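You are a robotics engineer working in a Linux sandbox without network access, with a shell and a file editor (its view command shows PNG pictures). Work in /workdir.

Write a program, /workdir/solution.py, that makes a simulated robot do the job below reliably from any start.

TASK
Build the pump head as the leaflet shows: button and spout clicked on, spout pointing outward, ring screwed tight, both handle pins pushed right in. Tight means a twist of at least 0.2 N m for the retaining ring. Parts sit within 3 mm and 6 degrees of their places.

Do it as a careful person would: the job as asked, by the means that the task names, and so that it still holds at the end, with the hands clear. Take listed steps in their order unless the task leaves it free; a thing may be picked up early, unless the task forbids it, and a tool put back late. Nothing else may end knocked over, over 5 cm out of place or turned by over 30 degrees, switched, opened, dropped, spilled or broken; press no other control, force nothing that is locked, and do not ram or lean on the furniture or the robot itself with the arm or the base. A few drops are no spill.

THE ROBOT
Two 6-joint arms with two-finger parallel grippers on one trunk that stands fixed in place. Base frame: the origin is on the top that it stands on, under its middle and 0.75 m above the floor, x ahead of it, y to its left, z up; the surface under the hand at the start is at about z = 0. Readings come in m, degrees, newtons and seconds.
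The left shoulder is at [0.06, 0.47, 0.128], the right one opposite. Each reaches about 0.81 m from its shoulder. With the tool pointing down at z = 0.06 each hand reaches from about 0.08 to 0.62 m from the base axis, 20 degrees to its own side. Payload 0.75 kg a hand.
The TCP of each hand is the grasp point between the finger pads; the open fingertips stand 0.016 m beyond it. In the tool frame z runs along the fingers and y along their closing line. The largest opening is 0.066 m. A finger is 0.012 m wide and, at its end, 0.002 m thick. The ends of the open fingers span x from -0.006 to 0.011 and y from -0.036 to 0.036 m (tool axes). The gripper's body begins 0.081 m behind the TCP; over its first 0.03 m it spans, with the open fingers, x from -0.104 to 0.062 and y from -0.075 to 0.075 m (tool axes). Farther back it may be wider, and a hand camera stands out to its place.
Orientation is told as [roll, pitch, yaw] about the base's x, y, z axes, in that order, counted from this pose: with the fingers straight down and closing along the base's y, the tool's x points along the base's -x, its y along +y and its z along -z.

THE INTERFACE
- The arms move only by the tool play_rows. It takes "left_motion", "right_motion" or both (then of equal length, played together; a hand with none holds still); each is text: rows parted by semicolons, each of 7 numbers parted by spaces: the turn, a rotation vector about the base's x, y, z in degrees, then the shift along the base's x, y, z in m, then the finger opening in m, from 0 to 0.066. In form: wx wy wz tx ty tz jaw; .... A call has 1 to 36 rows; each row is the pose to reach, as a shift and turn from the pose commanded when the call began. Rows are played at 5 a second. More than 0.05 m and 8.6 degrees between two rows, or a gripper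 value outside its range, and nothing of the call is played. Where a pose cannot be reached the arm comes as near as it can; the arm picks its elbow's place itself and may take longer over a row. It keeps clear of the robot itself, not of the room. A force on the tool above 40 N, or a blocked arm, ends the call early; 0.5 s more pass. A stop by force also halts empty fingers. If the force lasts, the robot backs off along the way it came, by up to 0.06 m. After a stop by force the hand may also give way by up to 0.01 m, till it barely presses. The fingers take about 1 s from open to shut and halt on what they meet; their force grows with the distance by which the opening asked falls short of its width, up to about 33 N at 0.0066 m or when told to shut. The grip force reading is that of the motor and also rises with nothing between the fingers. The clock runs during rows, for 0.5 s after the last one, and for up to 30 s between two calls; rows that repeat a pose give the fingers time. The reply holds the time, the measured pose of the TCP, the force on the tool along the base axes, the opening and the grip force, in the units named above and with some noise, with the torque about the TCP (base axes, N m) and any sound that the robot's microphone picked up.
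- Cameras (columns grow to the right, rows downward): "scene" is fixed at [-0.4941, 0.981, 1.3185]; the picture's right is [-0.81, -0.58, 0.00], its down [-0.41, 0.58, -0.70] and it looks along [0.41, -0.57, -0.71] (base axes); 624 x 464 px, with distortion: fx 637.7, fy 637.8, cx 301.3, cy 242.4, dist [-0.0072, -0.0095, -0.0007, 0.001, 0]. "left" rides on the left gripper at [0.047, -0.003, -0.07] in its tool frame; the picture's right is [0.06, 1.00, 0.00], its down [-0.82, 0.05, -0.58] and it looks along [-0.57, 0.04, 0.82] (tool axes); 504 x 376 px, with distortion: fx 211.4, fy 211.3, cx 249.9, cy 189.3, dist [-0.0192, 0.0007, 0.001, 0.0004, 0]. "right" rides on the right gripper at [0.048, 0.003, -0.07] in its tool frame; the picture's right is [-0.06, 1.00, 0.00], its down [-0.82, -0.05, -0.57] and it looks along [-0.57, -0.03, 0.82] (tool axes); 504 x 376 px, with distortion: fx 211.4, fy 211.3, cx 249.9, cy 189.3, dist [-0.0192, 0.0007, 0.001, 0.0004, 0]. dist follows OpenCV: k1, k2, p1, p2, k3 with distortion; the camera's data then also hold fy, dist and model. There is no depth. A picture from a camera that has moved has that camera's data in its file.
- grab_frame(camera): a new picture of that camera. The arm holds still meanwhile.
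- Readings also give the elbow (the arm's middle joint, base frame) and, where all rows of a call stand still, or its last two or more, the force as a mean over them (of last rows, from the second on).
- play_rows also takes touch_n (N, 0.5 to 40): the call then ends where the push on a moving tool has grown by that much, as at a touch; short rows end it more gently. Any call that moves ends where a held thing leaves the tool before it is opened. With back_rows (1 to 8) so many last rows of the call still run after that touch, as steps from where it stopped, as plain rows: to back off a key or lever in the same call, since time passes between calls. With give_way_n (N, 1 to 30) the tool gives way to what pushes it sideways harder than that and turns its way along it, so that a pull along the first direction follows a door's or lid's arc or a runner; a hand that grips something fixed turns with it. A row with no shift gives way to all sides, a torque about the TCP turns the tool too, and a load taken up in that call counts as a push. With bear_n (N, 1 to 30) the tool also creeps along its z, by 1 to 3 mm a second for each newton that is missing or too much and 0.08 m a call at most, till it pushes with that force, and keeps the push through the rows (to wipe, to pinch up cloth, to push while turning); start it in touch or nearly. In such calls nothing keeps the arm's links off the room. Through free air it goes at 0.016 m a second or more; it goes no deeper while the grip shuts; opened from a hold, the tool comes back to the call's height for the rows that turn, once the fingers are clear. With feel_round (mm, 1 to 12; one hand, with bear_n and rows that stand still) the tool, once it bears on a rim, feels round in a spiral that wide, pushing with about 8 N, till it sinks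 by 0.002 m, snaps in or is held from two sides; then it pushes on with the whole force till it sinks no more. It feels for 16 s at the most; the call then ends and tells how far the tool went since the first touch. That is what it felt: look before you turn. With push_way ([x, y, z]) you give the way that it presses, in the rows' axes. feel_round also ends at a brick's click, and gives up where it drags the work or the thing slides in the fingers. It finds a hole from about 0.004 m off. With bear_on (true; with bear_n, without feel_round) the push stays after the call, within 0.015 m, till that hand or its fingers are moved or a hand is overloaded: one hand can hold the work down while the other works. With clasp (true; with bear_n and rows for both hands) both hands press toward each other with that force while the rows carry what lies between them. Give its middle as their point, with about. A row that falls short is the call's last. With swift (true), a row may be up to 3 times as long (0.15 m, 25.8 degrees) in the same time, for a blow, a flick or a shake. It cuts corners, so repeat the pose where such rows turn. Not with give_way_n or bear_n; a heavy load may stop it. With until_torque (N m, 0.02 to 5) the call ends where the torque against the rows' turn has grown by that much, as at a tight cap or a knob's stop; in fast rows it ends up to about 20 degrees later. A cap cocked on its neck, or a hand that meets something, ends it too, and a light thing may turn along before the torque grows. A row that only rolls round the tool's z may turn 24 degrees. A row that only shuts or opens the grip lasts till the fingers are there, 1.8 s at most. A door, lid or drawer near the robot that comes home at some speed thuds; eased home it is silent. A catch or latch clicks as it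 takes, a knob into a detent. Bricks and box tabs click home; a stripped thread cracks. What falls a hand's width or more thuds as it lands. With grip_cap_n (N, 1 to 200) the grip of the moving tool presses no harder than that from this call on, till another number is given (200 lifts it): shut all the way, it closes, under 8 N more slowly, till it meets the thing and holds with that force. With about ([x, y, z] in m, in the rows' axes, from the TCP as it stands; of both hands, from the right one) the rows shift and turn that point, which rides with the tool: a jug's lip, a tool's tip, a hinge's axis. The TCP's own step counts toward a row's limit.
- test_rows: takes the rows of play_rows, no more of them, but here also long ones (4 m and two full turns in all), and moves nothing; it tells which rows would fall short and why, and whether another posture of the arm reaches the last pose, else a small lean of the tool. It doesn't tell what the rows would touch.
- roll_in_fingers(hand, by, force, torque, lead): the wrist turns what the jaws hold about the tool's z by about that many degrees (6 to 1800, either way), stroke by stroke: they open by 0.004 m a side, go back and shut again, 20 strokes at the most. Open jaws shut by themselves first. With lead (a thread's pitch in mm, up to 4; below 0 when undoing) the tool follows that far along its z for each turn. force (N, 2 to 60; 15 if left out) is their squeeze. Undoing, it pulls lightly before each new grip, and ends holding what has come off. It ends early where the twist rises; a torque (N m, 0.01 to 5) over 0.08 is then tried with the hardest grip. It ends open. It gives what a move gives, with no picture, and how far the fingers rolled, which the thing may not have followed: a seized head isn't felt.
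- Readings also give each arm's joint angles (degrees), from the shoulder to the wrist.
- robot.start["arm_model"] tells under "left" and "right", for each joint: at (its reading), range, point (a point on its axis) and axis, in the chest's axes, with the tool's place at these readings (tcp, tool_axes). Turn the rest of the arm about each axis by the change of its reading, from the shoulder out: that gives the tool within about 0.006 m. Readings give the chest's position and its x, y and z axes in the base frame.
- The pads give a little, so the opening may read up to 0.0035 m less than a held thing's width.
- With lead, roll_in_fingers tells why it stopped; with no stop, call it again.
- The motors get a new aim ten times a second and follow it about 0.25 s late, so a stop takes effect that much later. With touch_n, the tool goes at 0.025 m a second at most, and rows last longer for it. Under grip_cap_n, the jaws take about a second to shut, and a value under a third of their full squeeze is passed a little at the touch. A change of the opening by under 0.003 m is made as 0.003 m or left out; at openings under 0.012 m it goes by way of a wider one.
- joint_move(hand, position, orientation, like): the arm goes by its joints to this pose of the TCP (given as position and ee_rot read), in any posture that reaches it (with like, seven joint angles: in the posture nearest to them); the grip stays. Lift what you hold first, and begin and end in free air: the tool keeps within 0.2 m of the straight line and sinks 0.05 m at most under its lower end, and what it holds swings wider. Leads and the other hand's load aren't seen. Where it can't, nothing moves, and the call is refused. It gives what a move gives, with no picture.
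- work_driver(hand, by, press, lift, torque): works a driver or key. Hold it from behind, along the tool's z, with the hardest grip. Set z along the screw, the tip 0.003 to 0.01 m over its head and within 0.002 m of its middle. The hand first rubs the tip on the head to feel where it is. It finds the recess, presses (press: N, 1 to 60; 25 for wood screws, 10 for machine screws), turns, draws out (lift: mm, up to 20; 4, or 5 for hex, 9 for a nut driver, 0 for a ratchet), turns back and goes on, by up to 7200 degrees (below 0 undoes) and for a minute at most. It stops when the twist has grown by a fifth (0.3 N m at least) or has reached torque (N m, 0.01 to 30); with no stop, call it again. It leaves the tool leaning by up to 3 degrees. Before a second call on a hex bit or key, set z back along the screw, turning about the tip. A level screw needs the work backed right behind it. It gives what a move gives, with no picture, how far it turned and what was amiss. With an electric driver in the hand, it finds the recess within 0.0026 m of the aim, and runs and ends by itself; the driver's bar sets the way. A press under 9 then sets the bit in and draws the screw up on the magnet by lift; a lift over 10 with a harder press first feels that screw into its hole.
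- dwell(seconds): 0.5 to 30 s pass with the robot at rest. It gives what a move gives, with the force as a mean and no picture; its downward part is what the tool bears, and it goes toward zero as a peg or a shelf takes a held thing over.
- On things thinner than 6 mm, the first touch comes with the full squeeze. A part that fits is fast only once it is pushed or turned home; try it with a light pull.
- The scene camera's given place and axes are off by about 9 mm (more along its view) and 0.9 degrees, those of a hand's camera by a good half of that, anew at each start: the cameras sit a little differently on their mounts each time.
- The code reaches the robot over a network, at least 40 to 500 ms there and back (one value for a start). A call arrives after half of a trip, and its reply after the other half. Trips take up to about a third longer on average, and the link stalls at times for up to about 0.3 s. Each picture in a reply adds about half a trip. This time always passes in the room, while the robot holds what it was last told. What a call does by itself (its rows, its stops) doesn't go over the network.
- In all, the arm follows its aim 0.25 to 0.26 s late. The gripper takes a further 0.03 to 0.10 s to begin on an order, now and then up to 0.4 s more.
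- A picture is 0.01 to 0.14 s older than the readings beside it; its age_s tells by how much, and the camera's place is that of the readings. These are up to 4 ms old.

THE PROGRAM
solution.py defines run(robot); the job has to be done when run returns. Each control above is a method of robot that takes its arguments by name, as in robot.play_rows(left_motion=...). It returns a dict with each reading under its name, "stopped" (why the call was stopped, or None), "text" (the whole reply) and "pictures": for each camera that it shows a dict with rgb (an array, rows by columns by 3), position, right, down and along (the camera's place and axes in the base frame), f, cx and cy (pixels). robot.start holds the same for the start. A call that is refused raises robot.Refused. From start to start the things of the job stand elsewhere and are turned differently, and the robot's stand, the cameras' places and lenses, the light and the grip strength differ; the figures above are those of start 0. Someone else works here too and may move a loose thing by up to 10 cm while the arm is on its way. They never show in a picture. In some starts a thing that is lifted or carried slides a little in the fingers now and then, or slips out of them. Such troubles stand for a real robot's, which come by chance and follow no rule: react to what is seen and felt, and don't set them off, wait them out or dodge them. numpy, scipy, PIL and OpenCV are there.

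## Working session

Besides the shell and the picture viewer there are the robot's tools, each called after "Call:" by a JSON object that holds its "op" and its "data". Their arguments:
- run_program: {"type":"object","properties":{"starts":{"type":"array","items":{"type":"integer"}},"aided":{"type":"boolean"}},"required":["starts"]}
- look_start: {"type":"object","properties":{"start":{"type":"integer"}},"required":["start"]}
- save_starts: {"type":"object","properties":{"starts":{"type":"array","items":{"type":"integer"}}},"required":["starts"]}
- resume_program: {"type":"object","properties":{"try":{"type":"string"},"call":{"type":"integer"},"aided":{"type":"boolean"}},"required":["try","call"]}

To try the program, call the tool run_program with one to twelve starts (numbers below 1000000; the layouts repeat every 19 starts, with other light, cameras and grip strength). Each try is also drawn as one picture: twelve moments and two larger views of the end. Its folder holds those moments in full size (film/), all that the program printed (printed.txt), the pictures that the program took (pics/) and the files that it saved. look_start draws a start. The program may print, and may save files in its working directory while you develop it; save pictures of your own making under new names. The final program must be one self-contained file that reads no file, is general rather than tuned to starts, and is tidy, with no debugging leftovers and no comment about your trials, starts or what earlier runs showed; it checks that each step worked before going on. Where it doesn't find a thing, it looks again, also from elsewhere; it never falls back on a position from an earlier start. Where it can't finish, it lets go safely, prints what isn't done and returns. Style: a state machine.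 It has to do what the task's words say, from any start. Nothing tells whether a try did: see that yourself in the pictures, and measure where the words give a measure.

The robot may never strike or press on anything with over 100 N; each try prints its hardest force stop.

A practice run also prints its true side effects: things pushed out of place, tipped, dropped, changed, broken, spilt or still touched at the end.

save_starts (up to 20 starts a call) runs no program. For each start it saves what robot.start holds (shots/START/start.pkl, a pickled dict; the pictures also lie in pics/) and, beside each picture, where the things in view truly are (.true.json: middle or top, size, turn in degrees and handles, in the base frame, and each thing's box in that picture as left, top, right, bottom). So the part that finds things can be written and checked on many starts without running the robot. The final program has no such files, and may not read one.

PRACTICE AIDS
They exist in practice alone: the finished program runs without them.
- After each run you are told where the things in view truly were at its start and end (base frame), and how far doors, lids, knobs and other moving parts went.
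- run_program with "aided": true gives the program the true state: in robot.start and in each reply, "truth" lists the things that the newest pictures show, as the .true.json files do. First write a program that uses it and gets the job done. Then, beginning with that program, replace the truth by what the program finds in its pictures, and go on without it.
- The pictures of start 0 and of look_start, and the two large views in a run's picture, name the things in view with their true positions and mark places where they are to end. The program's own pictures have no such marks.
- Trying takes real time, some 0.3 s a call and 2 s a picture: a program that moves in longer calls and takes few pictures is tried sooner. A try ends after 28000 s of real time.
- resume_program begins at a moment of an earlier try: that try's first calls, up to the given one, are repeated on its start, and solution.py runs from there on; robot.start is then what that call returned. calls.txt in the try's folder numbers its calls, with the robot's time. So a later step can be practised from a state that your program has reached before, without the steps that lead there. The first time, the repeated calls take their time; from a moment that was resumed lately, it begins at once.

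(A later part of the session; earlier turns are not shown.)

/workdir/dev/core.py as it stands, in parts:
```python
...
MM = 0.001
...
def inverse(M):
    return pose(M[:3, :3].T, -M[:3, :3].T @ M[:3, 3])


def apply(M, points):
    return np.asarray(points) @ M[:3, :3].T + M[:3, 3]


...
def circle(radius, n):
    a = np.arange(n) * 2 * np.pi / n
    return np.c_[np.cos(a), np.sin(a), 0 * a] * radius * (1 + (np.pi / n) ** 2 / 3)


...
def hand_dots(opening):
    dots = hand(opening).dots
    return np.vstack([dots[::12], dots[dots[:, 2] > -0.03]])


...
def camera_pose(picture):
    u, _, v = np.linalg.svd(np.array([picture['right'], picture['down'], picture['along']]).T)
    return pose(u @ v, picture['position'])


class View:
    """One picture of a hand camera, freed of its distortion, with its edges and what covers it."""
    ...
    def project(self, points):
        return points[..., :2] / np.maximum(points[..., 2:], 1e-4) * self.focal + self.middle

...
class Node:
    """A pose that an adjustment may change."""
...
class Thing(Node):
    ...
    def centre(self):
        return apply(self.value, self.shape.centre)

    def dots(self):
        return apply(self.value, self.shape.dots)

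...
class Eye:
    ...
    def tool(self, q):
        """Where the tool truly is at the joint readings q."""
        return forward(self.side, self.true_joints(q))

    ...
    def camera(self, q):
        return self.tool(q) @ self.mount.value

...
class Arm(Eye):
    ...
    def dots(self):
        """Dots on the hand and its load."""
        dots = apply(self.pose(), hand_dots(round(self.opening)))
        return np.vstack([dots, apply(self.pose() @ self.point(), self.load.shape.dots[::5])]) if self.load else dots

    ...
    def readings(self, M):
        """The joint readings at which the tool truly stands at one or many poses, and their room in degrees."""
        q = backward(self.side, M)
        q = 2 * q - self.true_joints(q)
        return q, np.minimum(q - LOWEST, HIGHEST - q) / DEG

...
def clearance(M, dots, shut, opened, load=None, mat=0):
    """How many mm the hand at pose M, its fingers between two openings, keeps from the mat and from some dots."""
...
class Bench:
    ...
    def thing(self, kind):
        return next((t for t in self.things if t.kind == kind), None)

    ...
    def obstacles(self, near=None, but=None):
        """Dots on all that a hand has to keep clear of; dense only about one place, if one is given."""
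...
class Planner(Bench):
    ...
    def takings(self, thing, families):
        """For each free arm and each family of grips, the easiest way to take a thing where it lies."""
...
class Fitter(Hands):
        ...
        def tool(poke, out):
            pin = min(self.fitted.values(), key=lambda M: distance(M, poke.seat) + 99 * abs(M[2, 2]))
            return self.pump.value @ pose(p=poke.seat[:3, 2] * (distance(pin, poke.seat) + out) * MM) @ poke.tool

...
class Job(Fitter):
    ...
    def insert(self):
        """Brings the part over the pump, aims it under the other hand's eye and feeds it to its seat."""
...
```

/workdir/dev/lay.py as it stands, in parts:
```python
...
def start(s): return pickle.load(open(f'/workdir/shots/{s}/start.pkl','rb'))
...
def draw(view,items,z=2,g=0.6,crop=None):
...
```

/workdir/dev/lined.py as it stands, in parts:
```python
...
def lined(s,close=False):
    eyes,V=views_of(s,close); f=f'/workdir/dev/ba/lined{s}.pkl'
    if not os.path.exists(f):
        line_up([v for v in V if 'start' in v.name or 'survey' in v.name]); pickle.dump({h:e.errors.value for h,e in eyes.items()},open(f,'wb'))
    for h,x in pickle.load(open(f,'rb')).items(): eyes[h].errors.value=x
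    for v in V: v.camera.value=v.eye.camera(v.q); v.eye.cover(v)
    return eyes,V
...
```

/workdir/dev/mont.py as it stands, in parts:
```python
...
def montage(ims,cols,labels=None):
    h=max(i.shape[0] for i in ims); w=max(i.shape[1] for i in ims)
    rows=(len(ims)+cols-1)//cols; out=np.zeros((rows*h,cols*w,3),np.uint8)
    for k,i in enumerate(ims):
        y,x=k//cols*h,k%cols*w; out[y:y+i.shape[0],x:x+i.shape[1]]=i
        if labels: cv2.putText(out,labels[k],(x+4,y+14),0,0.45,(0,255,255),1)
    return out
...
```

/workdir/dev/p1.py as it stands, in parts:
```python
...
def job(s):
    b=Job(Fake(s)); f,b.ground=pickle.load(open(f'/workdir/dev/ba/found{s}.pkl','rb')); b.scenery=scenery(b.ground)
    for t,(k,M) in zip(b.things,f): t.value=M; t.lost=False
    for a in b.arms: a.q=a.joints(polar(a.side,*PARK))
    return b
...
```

View /workdir/v/a.png

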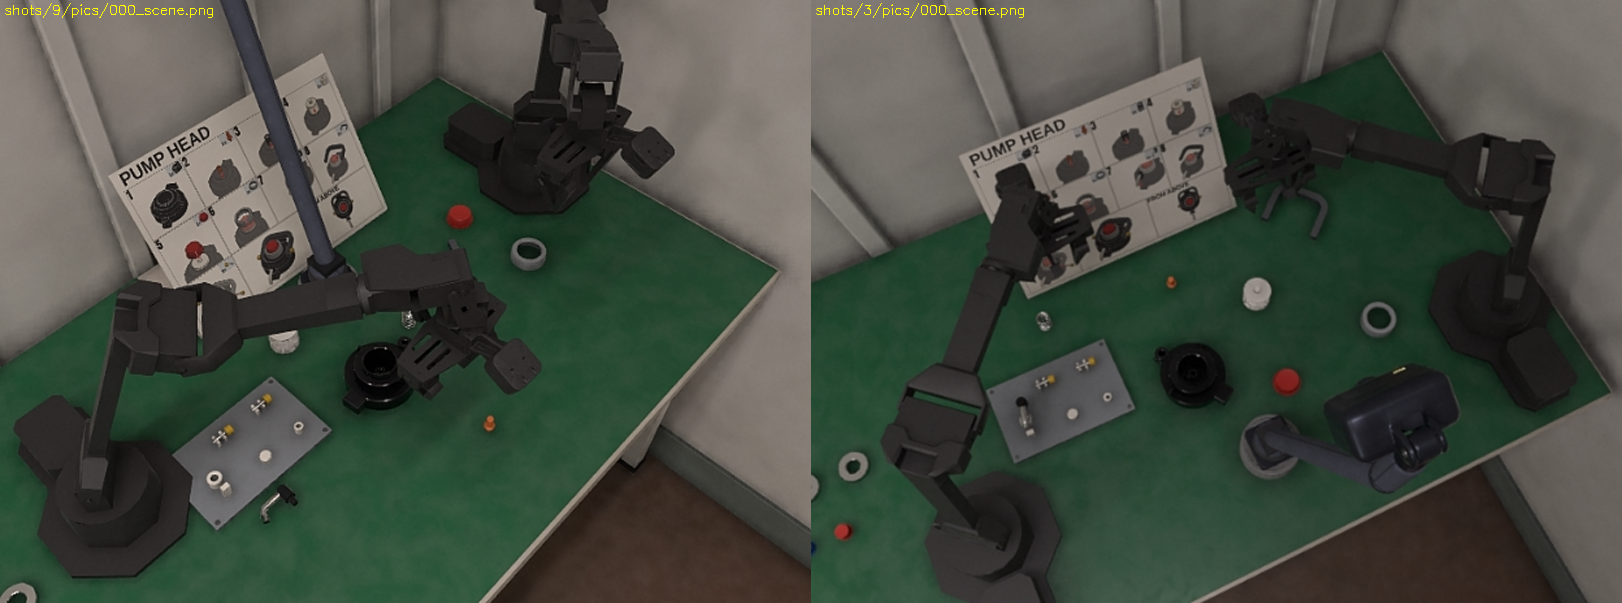

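```bash
cd /workdir/dev; export OMP_NUM_THREADS=1 OPENBLAS_NUM_THREADS=1; cat > /tmp/q.py <<'EOF'
import sys; sys.path.insert(0,'/workdir/dev')
from p1 import *
for s in (2,6,8,0):
    b=job(s); th=b.thing('spout'); print(s,th.value[:3,3]/MM,th.value[2,:3])
    for r in sorted(b.takings(th,PASSING['spout']),key=first)[:6]:
        fingers=apply(r.tool,hand_dots(round(r.grip.width+6)))
        print('  %.2f'%r.cost,r.arm.name,r.tool[:3,2],r.tool[:3,0],[ '%.1f'%min(clearance(g[0].tool@back,fingers,16.8,28.8,mat=-1000) for back in (np.eye(4),APPROACH)) for g in FITTING['spout']])
b=job(9)
for th in b.things:
    print(th.kind,th.centre()/MM,th.value[:3,2])
    if th.kind=='pin':
        a=b.arms[1]; dots=b.obstacles(th.centre(),th)
        for f in FITTING['pin']:
            for g in f:
                M=th.value@g.tool
                if M[2,2]<-0.8: print('   ',M[:3,2],a.readings(M)[0]/DEG,a.readings(M@APPROACH)[0]/DEG,'%.1f'%clearance(M,dots,g.width,g.wide))
EOF
python3 /tmp/q.py | cut -c1-220 | head -90
```

```text
2 [294.29 389.65   8.43] [-0.07  1.    0.03]
6 [289.95 321.32   9.99] [-0.07  0.99  0.08]
  1.81 left [-0.   -0.91 -0.42] [ 1. -0.  0.] ['-16.5', '-16.8', '-20.6', '-20.9', '-18.4', '-20.6', '-20.8', '-20.9', '-20.9', '-20.8']
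  1.89 left [-0.   -0.91 -0.42] [-1.  0. -0.] ['-17.2', '-17.2', '-21.4', '-19.0', '-19.0', '-19.0', '-21.4', '-18.4', '-18.4', '-21.4']
  1.95 left [-0.   -0.94 -0.34] [ 1. -0.  0.] ['-10.8', '-10.6', '-11.7', '-11.8', '-11.5', '-11.7', '-11.7', '-11.8', '-11.8', '-11.7']
  2.00 left [-0.   -0.94 -0.34] [-1.  0. -0.] ['-10.5', '-9.8', '-12.2', '-9.8', '-9.8', '-12.0', '-12.2', '-9.8', '-9.8', '-12.2']
  2.36 left [-0.   -0.97 -0.26] [-1.  0. -0.] ['-5.0', '-3.4', '-8.2', '-1.0', '-1.0', '-6.2', '-9.5', '-1.0', '-1.0', '-8.9']
  2.36 left [-0.   -0.97 -0.26] [ 1. -0.  0.] ['-6.4', '-4.1', '-8.5', '-3.3', '-3.0', '-7.8', '-9.5', '-3.3', '-3.3', '-9.1']
8 [197.67 251.91  15.31] [-0.08  1.    0.  ]
0 [314.03 361.51   6.54] [0.18 0.98 0.03]
  2.73 left [-0.   -1.    0.09] [ 1. -0.  0.] ['-0.1', '2.3', '-2.2', '4.4', '3.2', '-1.0', '-6.0', '6.5', '5.3', '-3.3']
  2.73 left [-0.   -1.    0.09] [-1.  0. -0.] ['1.9', '4.1', '-1.5', '6.9', '5.0', '0.9', '-3.9', '9.2', '8.1', '-2.1']
  2.73 left [-0. -1.  0.] [ 1. -0.  0.] ['-0.9', '0.9', '-3.5', '3.2', '1.7', '-1.8', '-7.2', '6.0', '4.2', '-4.2']
  2.73 left [-0. -1.  0.] [-1.  0. -0.] ['0.3', '2.8', '-3.2', '6.3', '3.9', '-0.8', '-5.7', '9.2', '7.4', '-4.5']
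  2.96 left [-0.   -1.   -0.09] [ 1. -0.  0.] ['-1.9', '-1.2', '-5.5', '1.8', '-0.0', '-2.9', '-7.4', '5.5', '2.9', '-6.3']
  2.96 left [-0.   -1.   -0.09] [-1.  0. -0.] ['-0.6', '1.7', '-4.3', '5.6', '2.7', '-1.8', '-7.1', '9.6', '6.7', '-5.5']
tray [ 120.62 -285.16   14.56] [0. 0. 1.]
housing [176.98 -58.    26.98] [ 0. -0.  1.]
handle [ 81.94 170.43   7.23] [0. 0. 1.]
ring [183.61 303.67   9.5 ] [-0. -0.  1.]
button [ 35.81 291.07   9.03] [0. 0. 1.]
bellows [  12.13 -114.05   23.36] [0. 0. 1.]
valve [357.51 -10.73  16.85] [-0. -0.  1.]
pin [  83.39 -222.92   16.69] [-0.01  0.99 -0.1 ]
    [ 0.5  -0.08 -0.86] [ 106.88    5.44  132.73  -31.77   60.64 -145.04] [ 110.5     3.    125.14  -28.06   70.65 -148.01] -1.8
    [ 0.26 -0.1  -0.96] [  96.69    0.91  133.07  -17.87   54.84 -163.43] [  98.86   -2.23  125.52  -15.67   65.57 -165.11] 0.1
    [ 0.01 -0.1  -0.99] [ 85.48  -0.12 132.45  -0.95  53.55 175.28] [ 85.82  -3.39 124.81  -0.81  64.46 175.4 ] 1.7
    [-0.25 -0.1  -0.96] [ 74.63   2.43 130.95  14.95  57.36 155.32] [ 73.24  -0.32 123.08  13.3   67.93 157.03] 0.2
    [-0.5  -0.1  -0.86] [ 65.29   8.03 128.71  26.94  64.74 139.76] [ 62.65   6.27 120.48  24.23  74.6  142.46] -2.3
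    [ 0.5  -0.08 -0.86] [106.61   6.22 131.75 -31.83  60.72  34.66] [111.74  -0.14 128.7  -27.66  70.74  33.11] -1.8
    [ 0.26 -0.1  -0.96] [ 96.58   1.77 132.08 -17.87  54.94  16.43] [ 99.4   -5.72 129.09 -15.58  65.61  15.4 ] 0.1
    [ 0.01 -0.1  -0.99] [ 85.57   0.76 131.47  -0.94  53.65  -4.64] [ 85.48  -6.93 128.36  -0.85  64.44  -4.92] 1.5
    [-0.25 -0.1  -0.96] [ 74.9    3.26 129.99  14.99  57.45 -24.41] [ 72.12  -3.62 126.58  13.08  67.95 -24.  ] 0.2
    [-0.5  -0.1  -0.86] [ 65.69   8.76 127.76  27.06  64.81 -39.86] [ 61.03   3.39 123.92  23.64  74.62 -39.  ] -1.8
    [ 0.5  -0.29 -0.82] [ 104.44   12.6   124.11  -25.59   71.28 -150.28] [ 107.07   12.23  115.01  -23.29   80.71 -152.48] -2.4
    [ 0.26 -0.3  -0.92] [  95.71    8.75  124.41  -14.46   67.02 -166.23] [  97.32    7.89  115.36  -13.09   76.94 -167.41] -0.5
    [ 0.01 -0.31 -0.95] [ 86.19   7.85 123.85  -1.78  66.15 176.38] [ 86.57   6.91 114.72  -1.56  76.24 176.39] 2.1
    [-0.25 -0.31 -0.92] [ 76.89   9.97 122.49  10.43  69.   159.7 ] [ 76.08   9.39 113.13   9.62  78.9  160.84] -0.7
    [-0.48 -0.3  -0.82] [ 68.7   14.75 120.43  20.6   74.78 145.46] [ 66.96  14.89 110.72  19.09  84.23 147.49] -2.4
    [ 0.5  -0.29 -0.82] [104.16  13.44 123.16 -25.72  71.31  29.48] [108.23   9.01 118.49 -22.74  80.83  28.49] -2.4
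    [ 0.26 -0.3  -0.92] [ 95.59   9.66 123.45 -14.5   67.04  13.67] [ 97.85   4.38 118.85 -12.9   77.07  13.02] -3.6
    [ 0.01 -0.31 -0.95] [ 86.25   8.78 122.9   -1.76  66.18  -3.57] [ 86.34   3.34 118.19  -1.63  76.34  -3.81] -1.6
    [-0.25 -0.31 -0.92] [ 77.13  10.85 121.55  10.52  69.02 -20.11] [ 75.15   6.01 116.55   9.27  79.   -19.95] -0.2
    [-0.48 -0.3  -0.82] [ 69.08  15.53 119.52  20.78  74.8  -34.24] [ 65.52  11.86 114.07  18.37  84.29 -33.73] -9.9
    [ 0.25 -0.51 -0.83] [  94.52   17.58  115.41  -11.98   79.66 -168.03] [  95.69   18.87  104.69  -11.16   89.08 -169.02] -0.5
    [ 0.01 -0.51 -0.86] [ 86.73  16.83 114.92  -2.33  79.11 177.04] [ 87.11  18.08 104.11  -2.09  88.67 176.98] 1.3
    [-0.22 -0.51 -0.83] [ 79.06  18.54 113.71   7.12  81.28 162.51] [ 78.68  20.04 102.69   6.83  90.76 163.36] -0.7
    [ 0.25 -0.51 -0.83] [ 94.39  18.51 114.5  -12.06  79.63  11.88] [ 96.2   15.37 108.06 -10.88  89.3   11.37] -25.0
    [ 0.01 -0.51 -0.86] [ 86.78  17.77 114.01  -2.31  79.07  -2.92] [ 86.96  14.51 107.46  -2.17  88.88  -3.16] -18.5
    [-0.22 -0.51 -0.83] [ 79.28  19.44 112.82   7.24  81.24 -17.34] [ 77.89  16.63 105.98   6.39  90.95 -17.28] -14.2
pin [  82.71 -297.65   16.4 ] [-0.01  0.99 -0.1 ]
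    [ 0.51 -0.08 -0.86] [ 113.04   -5.14  146.9   -30.37   59.87 -138.42] [ 117.11   -8.26  138.89  -26.14   71.01 -141.48] -2.8
    [ 0.27 -0.09 -0.96] [  99.65  -11.65  147.64  -18.13   53.64 -159.52] [ 102.36  -15.59  139.69  -15.52   65.62 -161.21] -0.4
    [ 0.01 -0.1  -0.99] [ 84.38 -13.28 147.12  -1.57  51.82 174.96] [ 84.98 -17.42 139.12  -1.31  63.96 175.17] 2.1
    [-0.25 -0.1  -0.96] [ 69.83  -9.78 145.41  13.89  55.63 151.14] [ 68.46 -13.35 137.25  12.13  67.29 152.97] -0.1
    [-0.49 -0.09 -0.87] [ 58.05  -2.28 142.72  24.36  62.97 133.43] [ 55.47  -4.77 134.29  21.51  73.74 136.19] -2.6
    [ 0.51 -0.08 -0.86] [112.55  -4.28 146.03 -30.6   59.72  41.27] [119.25 -11.63 141.88 -25.19  72.06  39.9 ] -2.8
    [ 0.27 -0.09 -0.96] [ 99.44 -10.64 146.76 -18.21  53.46  20.36] [103.44 -19.61 142.72 -15.19  66.8   19.46] -0.4
    [ 0.01 -0.1  -0.99] [ 84.52 -12.24 146.25  -1.56  51.65  -4.9 ] [ 84.48 -21.56 142.13  -1.35  65.08  -5.34] 1.7
    [-0.25 -0.1  -0.96] [ 70.29  -8.84 144.56  14.02  55.46 -28.51] [ 66.62 -17.02 140.18  11.66  68.34 -28.49] -0.1
    [-0.49 -0.09 -0.87] [ 58.68  -1.51 141.91  24.65  62.85 -46.14] [ 52.99  -7.72 137.11  20.43  74.54 -45.62] -2.1
    [ 0.5  -0.29 -0.82] [ 108.9     2.65  139.33  -24.24   67.91 -144.53] [ 111.69    1.48  130.4   -21.53   77.96 -146.8 ] -3.3
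    [ 0.27 -0.3  -0.92] [  97.8    -2.62  139.97  -14.44   63.33 -162.89] [  99.66   -4.32  131.1   -12.74   73.93 -164.11] -0.6
    [ 0.01 -0.3  -0.95] [ 85.42  -4.   139.52  -2.42  62.13 176.5 ] [ 86.01  -5.82 130.61  -2.05  72.87 176.54] 1.6
    [-0.24 -0.3  -0.92] [ 73.44  -1.32 138.03   9.15  64.87 156.75] [ 72.78  -2.78 128.96   8.31  75.36 157.93] -0.3
    [-0.48 -0.3  -0.83] [ 63.25   4.76 135.65  18.12  70.59 140.36] [ 61.71   4.02 126.31  16.51  80.53 142.38] -2.8
    [ 0.5  -0.29 -0.82] [108.46   3.55 138.5  -24.5   67.75  35.23] [113.46  -1.89 133.31 -20.57  78.87  34.29] -2.9
    [ 0.27 -0.3  -0.92] [ 97.6   -1.6  139.13 -14.54  63.13  17.01] [100.53  -8.18 134.05 -12.35  74.98  16.4 ] -0.6
    [ 0.01 -0.3  -0.95] [ 85.51  -2.96 138.69  -2.4   61.92  -3.41] [ 85.71  -9.79 133.53  -2.14  73.91  -3.76] 1.5
    [-0.24 -0.3  -0.92] [ 73.79  -0.35 137.22   9.31  64.68 -23.01] [ 71.42  -6.43 131.8    7.76  76.31 -23.08] -0.3
    [-0.48 -0.3  -0.83] [ 63.79   5.58 134.87  18.43  70.44 -39.31] [ 59.68   0.94 129.05  15.42  81.29 -39.03] -2.1
    [ 0.25 -0.51 -0.83] [  95.92    7.13  132.09  -11.69   73.74 -165.16] [  97.21    7.43  122.18  -10.59   83.34 -166.13] -1.2
    [ 0.01 -0.51 -0.86] [ 86.14   6.   131.7   -2.89  72.95 177.44] [ 86.68   6.24 121.76  -2.5   82.67 177.38] 1.1
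    [-0.22 -0.51 -0.83] [ 76.56   8.02 130.44   5.73  74.98 160.48] [ 76.37   8.49 120.34   5.46  84.58 161.3 ] -1.0
    [ 0.25 -0.51 -0.83] [ 95.73   8.14 131.3  -11.81  73.5   14.76] [ 97.95   3.72 124.98 -10.16  84.34  14.28] -0.9
    [ 0.01 -0.51 -0.86] [ 86.2    7.03 130.92  -2.86  72.71  -2.51] [ 86.51   2.44 124.54  -2.59  83.69  -2.81] 1.0
    [-0.22 -0.51 -0.83] [ 76.85   8.99 129.68   5.91  74.75 -19.34] [ 75.31   4.91 123.05   4.87  85.52 -19.45] -0.4
spout [ 222.33 -313.9     8.63] [-1.    0.03  0.06]
spring [131.54  54.31  16.99] [ 0. -0.  1.]
```

```bash
cd /workdir/dev; export OMP_NUM_THREADS=1 OPENBLAS_NUM_THREADS=1; cat > /tmp/q.py <<'EOF'
import sys; sys.path.insert(0,'/workdir/dev')
from p1 import *
ims=[]
for s in (2,6,8,12,17):
    b=job(s); th=b.thing('spout'); a=b.arms[0]
    g=min((f[0] for f in PASSING['spout']),key=lambda g:(th.value@g.tool)[2,2]); M=th.value@g.tool
    print(s,(M[:3,3]/MM),a.readings(M)[0]/DEG,'mat %.1f'%clearance(M,np.zeros((0,3)),g.width,g.wide),'scen %.1f'%clearance(M,b.scenery,g.width,g.wide,mat=-99),[(t.kind,round(clearance(M,t.dots(),g.width,g.wide,mat=-99),1)) for t in b.things if t.kind in('tray','pin','spring')])
    eyes,V=lined(s,True); v=[v for v in V if 'spout' in v.name][0]
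    ims.append(draw(v,[],3,crop=(th.centre(),420)))
cv2.imwrite('/workdir/v/a.png',montage(ims,3,['']*5))
EOF
python3 /tmp/q.py | cut -c1-220 | head -90
```

```text
2 [316.66 361.51  20.57] [  21.06    2.23  131.06    3.39   49.93 -165.32] mat 3.8 scen 79.0 [('tray', np.float64(-2.2)), ('pin', np.float64(85.9)), ('pin', np.float64(61.5)), ('spring', np.float64(102.8))]
6 [303.98 354.82  23.44] [ 23.04  -2.99 136.91   4.39  43.39 -45.28] mat 6.8 scen 62.3 [('tray', np.float64(-0.1)), ('pin', np.float64(96.6)), ('pin', np.float64(92.1)), ('spring', np.float64(35.4))]
8 [182.78 285.01  26.4 ] [ 59.48 -12.38 146.4   -5.02  42.61  44.77] mat 9.7 scen 36.1 [('tray', np.float64(-6.0)), ('pin', np.float64(78.8)), ('pin', np.float64(95.4)), ('spring', np.float64(83.9))]
12 [331.85 370.89  28.59] [ 21.6    2.23 128.95  -2.92  51.09 131.79] mat 12.1 scen 78.5 [('tray', np.float64(-2.5)), ('pin', np.float64(53.8)), ('pin', np.float64(62.1)), ('spring', np.float64(110.0))]
17 [235.05 324.32  30.07] [ 38.54  -9.56 142.42   1.91  47.48 171.47] mat 13.7 scen 44.7 [('tray', np.float64(-1.9)), ('pin', np.float64(61.0)), ('pin', np.float64(66.6)), ('spring', np.float64(112.7))]
```

View /workdir/v/a.png

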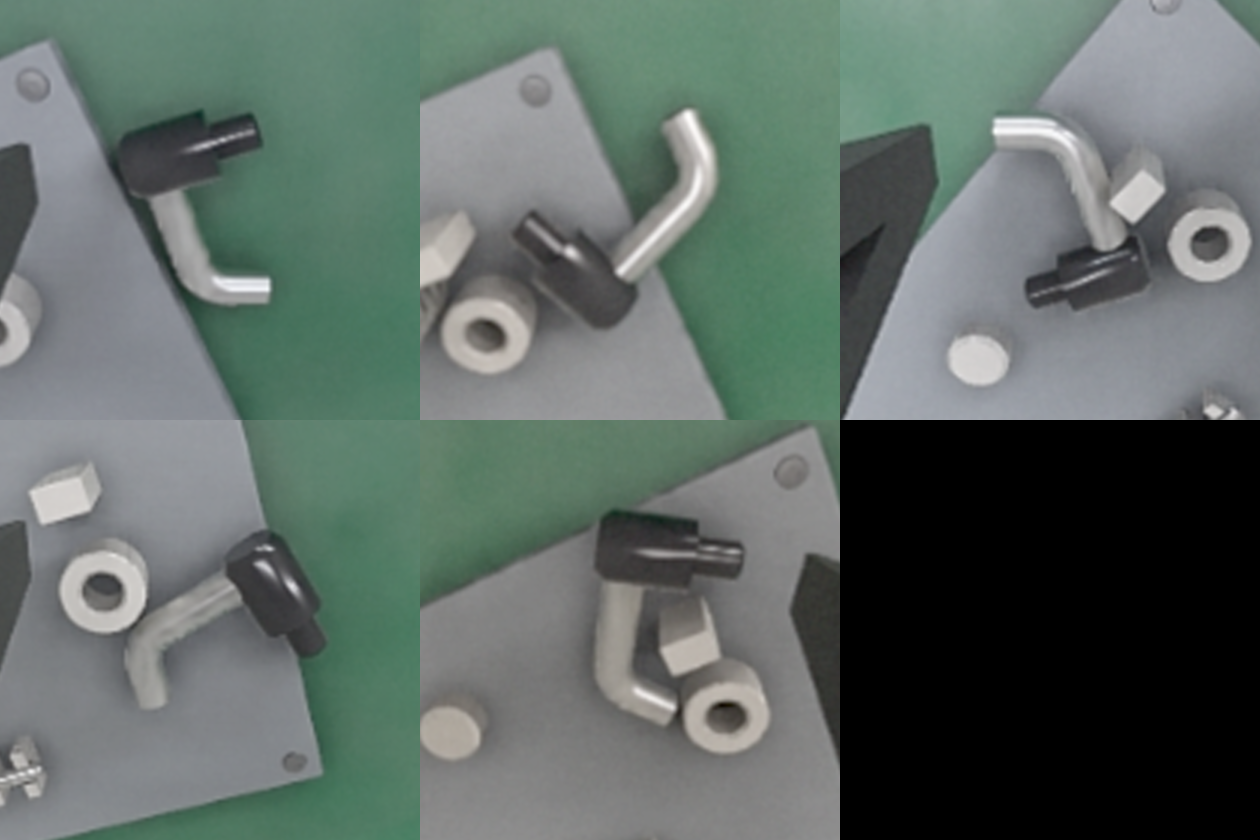

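```bash
cd /workdir/dev; export OMP_NUM_THREADS=1 OPENBLAS_NUM_THREADS=1; cat > /tmp/q.py <<'EOF'
import sys; sys.path.insert(0,'/workdir/dev')
from lay import *
ims=[]
for s in (0,3,9,7,13,5):
    p=start(s)['pictures']['scene']; v=View(p); v.camera=Node(camera_pose(p)); C=inverse(v.camera.value)
    im=cv2.resize((255*(v.rgb[:,:,::-1]/255.)**0.7).astype(np.uint8),None,fx=3,fy=3,interpolation=cv2.INTER_CUBIC)
    for c,r,z in (((0,0),50,0),((0,0),50,15),((0,0),28,50),((-20,0),20,150),((-40,0),20,250),((-60,0),20,350)):
        for q in (v.project(apply(C,(circle(r,24)+[*c,z])*MM))+.5)*3: cv2.circle(im,(int(q[0]),int(q[1])),1,(0,255,255),-1)
    c=(v.project(apply(C,[0,0,0.15]))+.5)*3; ims.append(cv2.getRectSubPix(im,(480,520),(float(c[0]),float(c[1]))))
cv2.imwrite('/workdir/v/a.png',montage(ims,3,['']*6))
EOF
python3 /tmp/q.py
```

```text
(no output)
```

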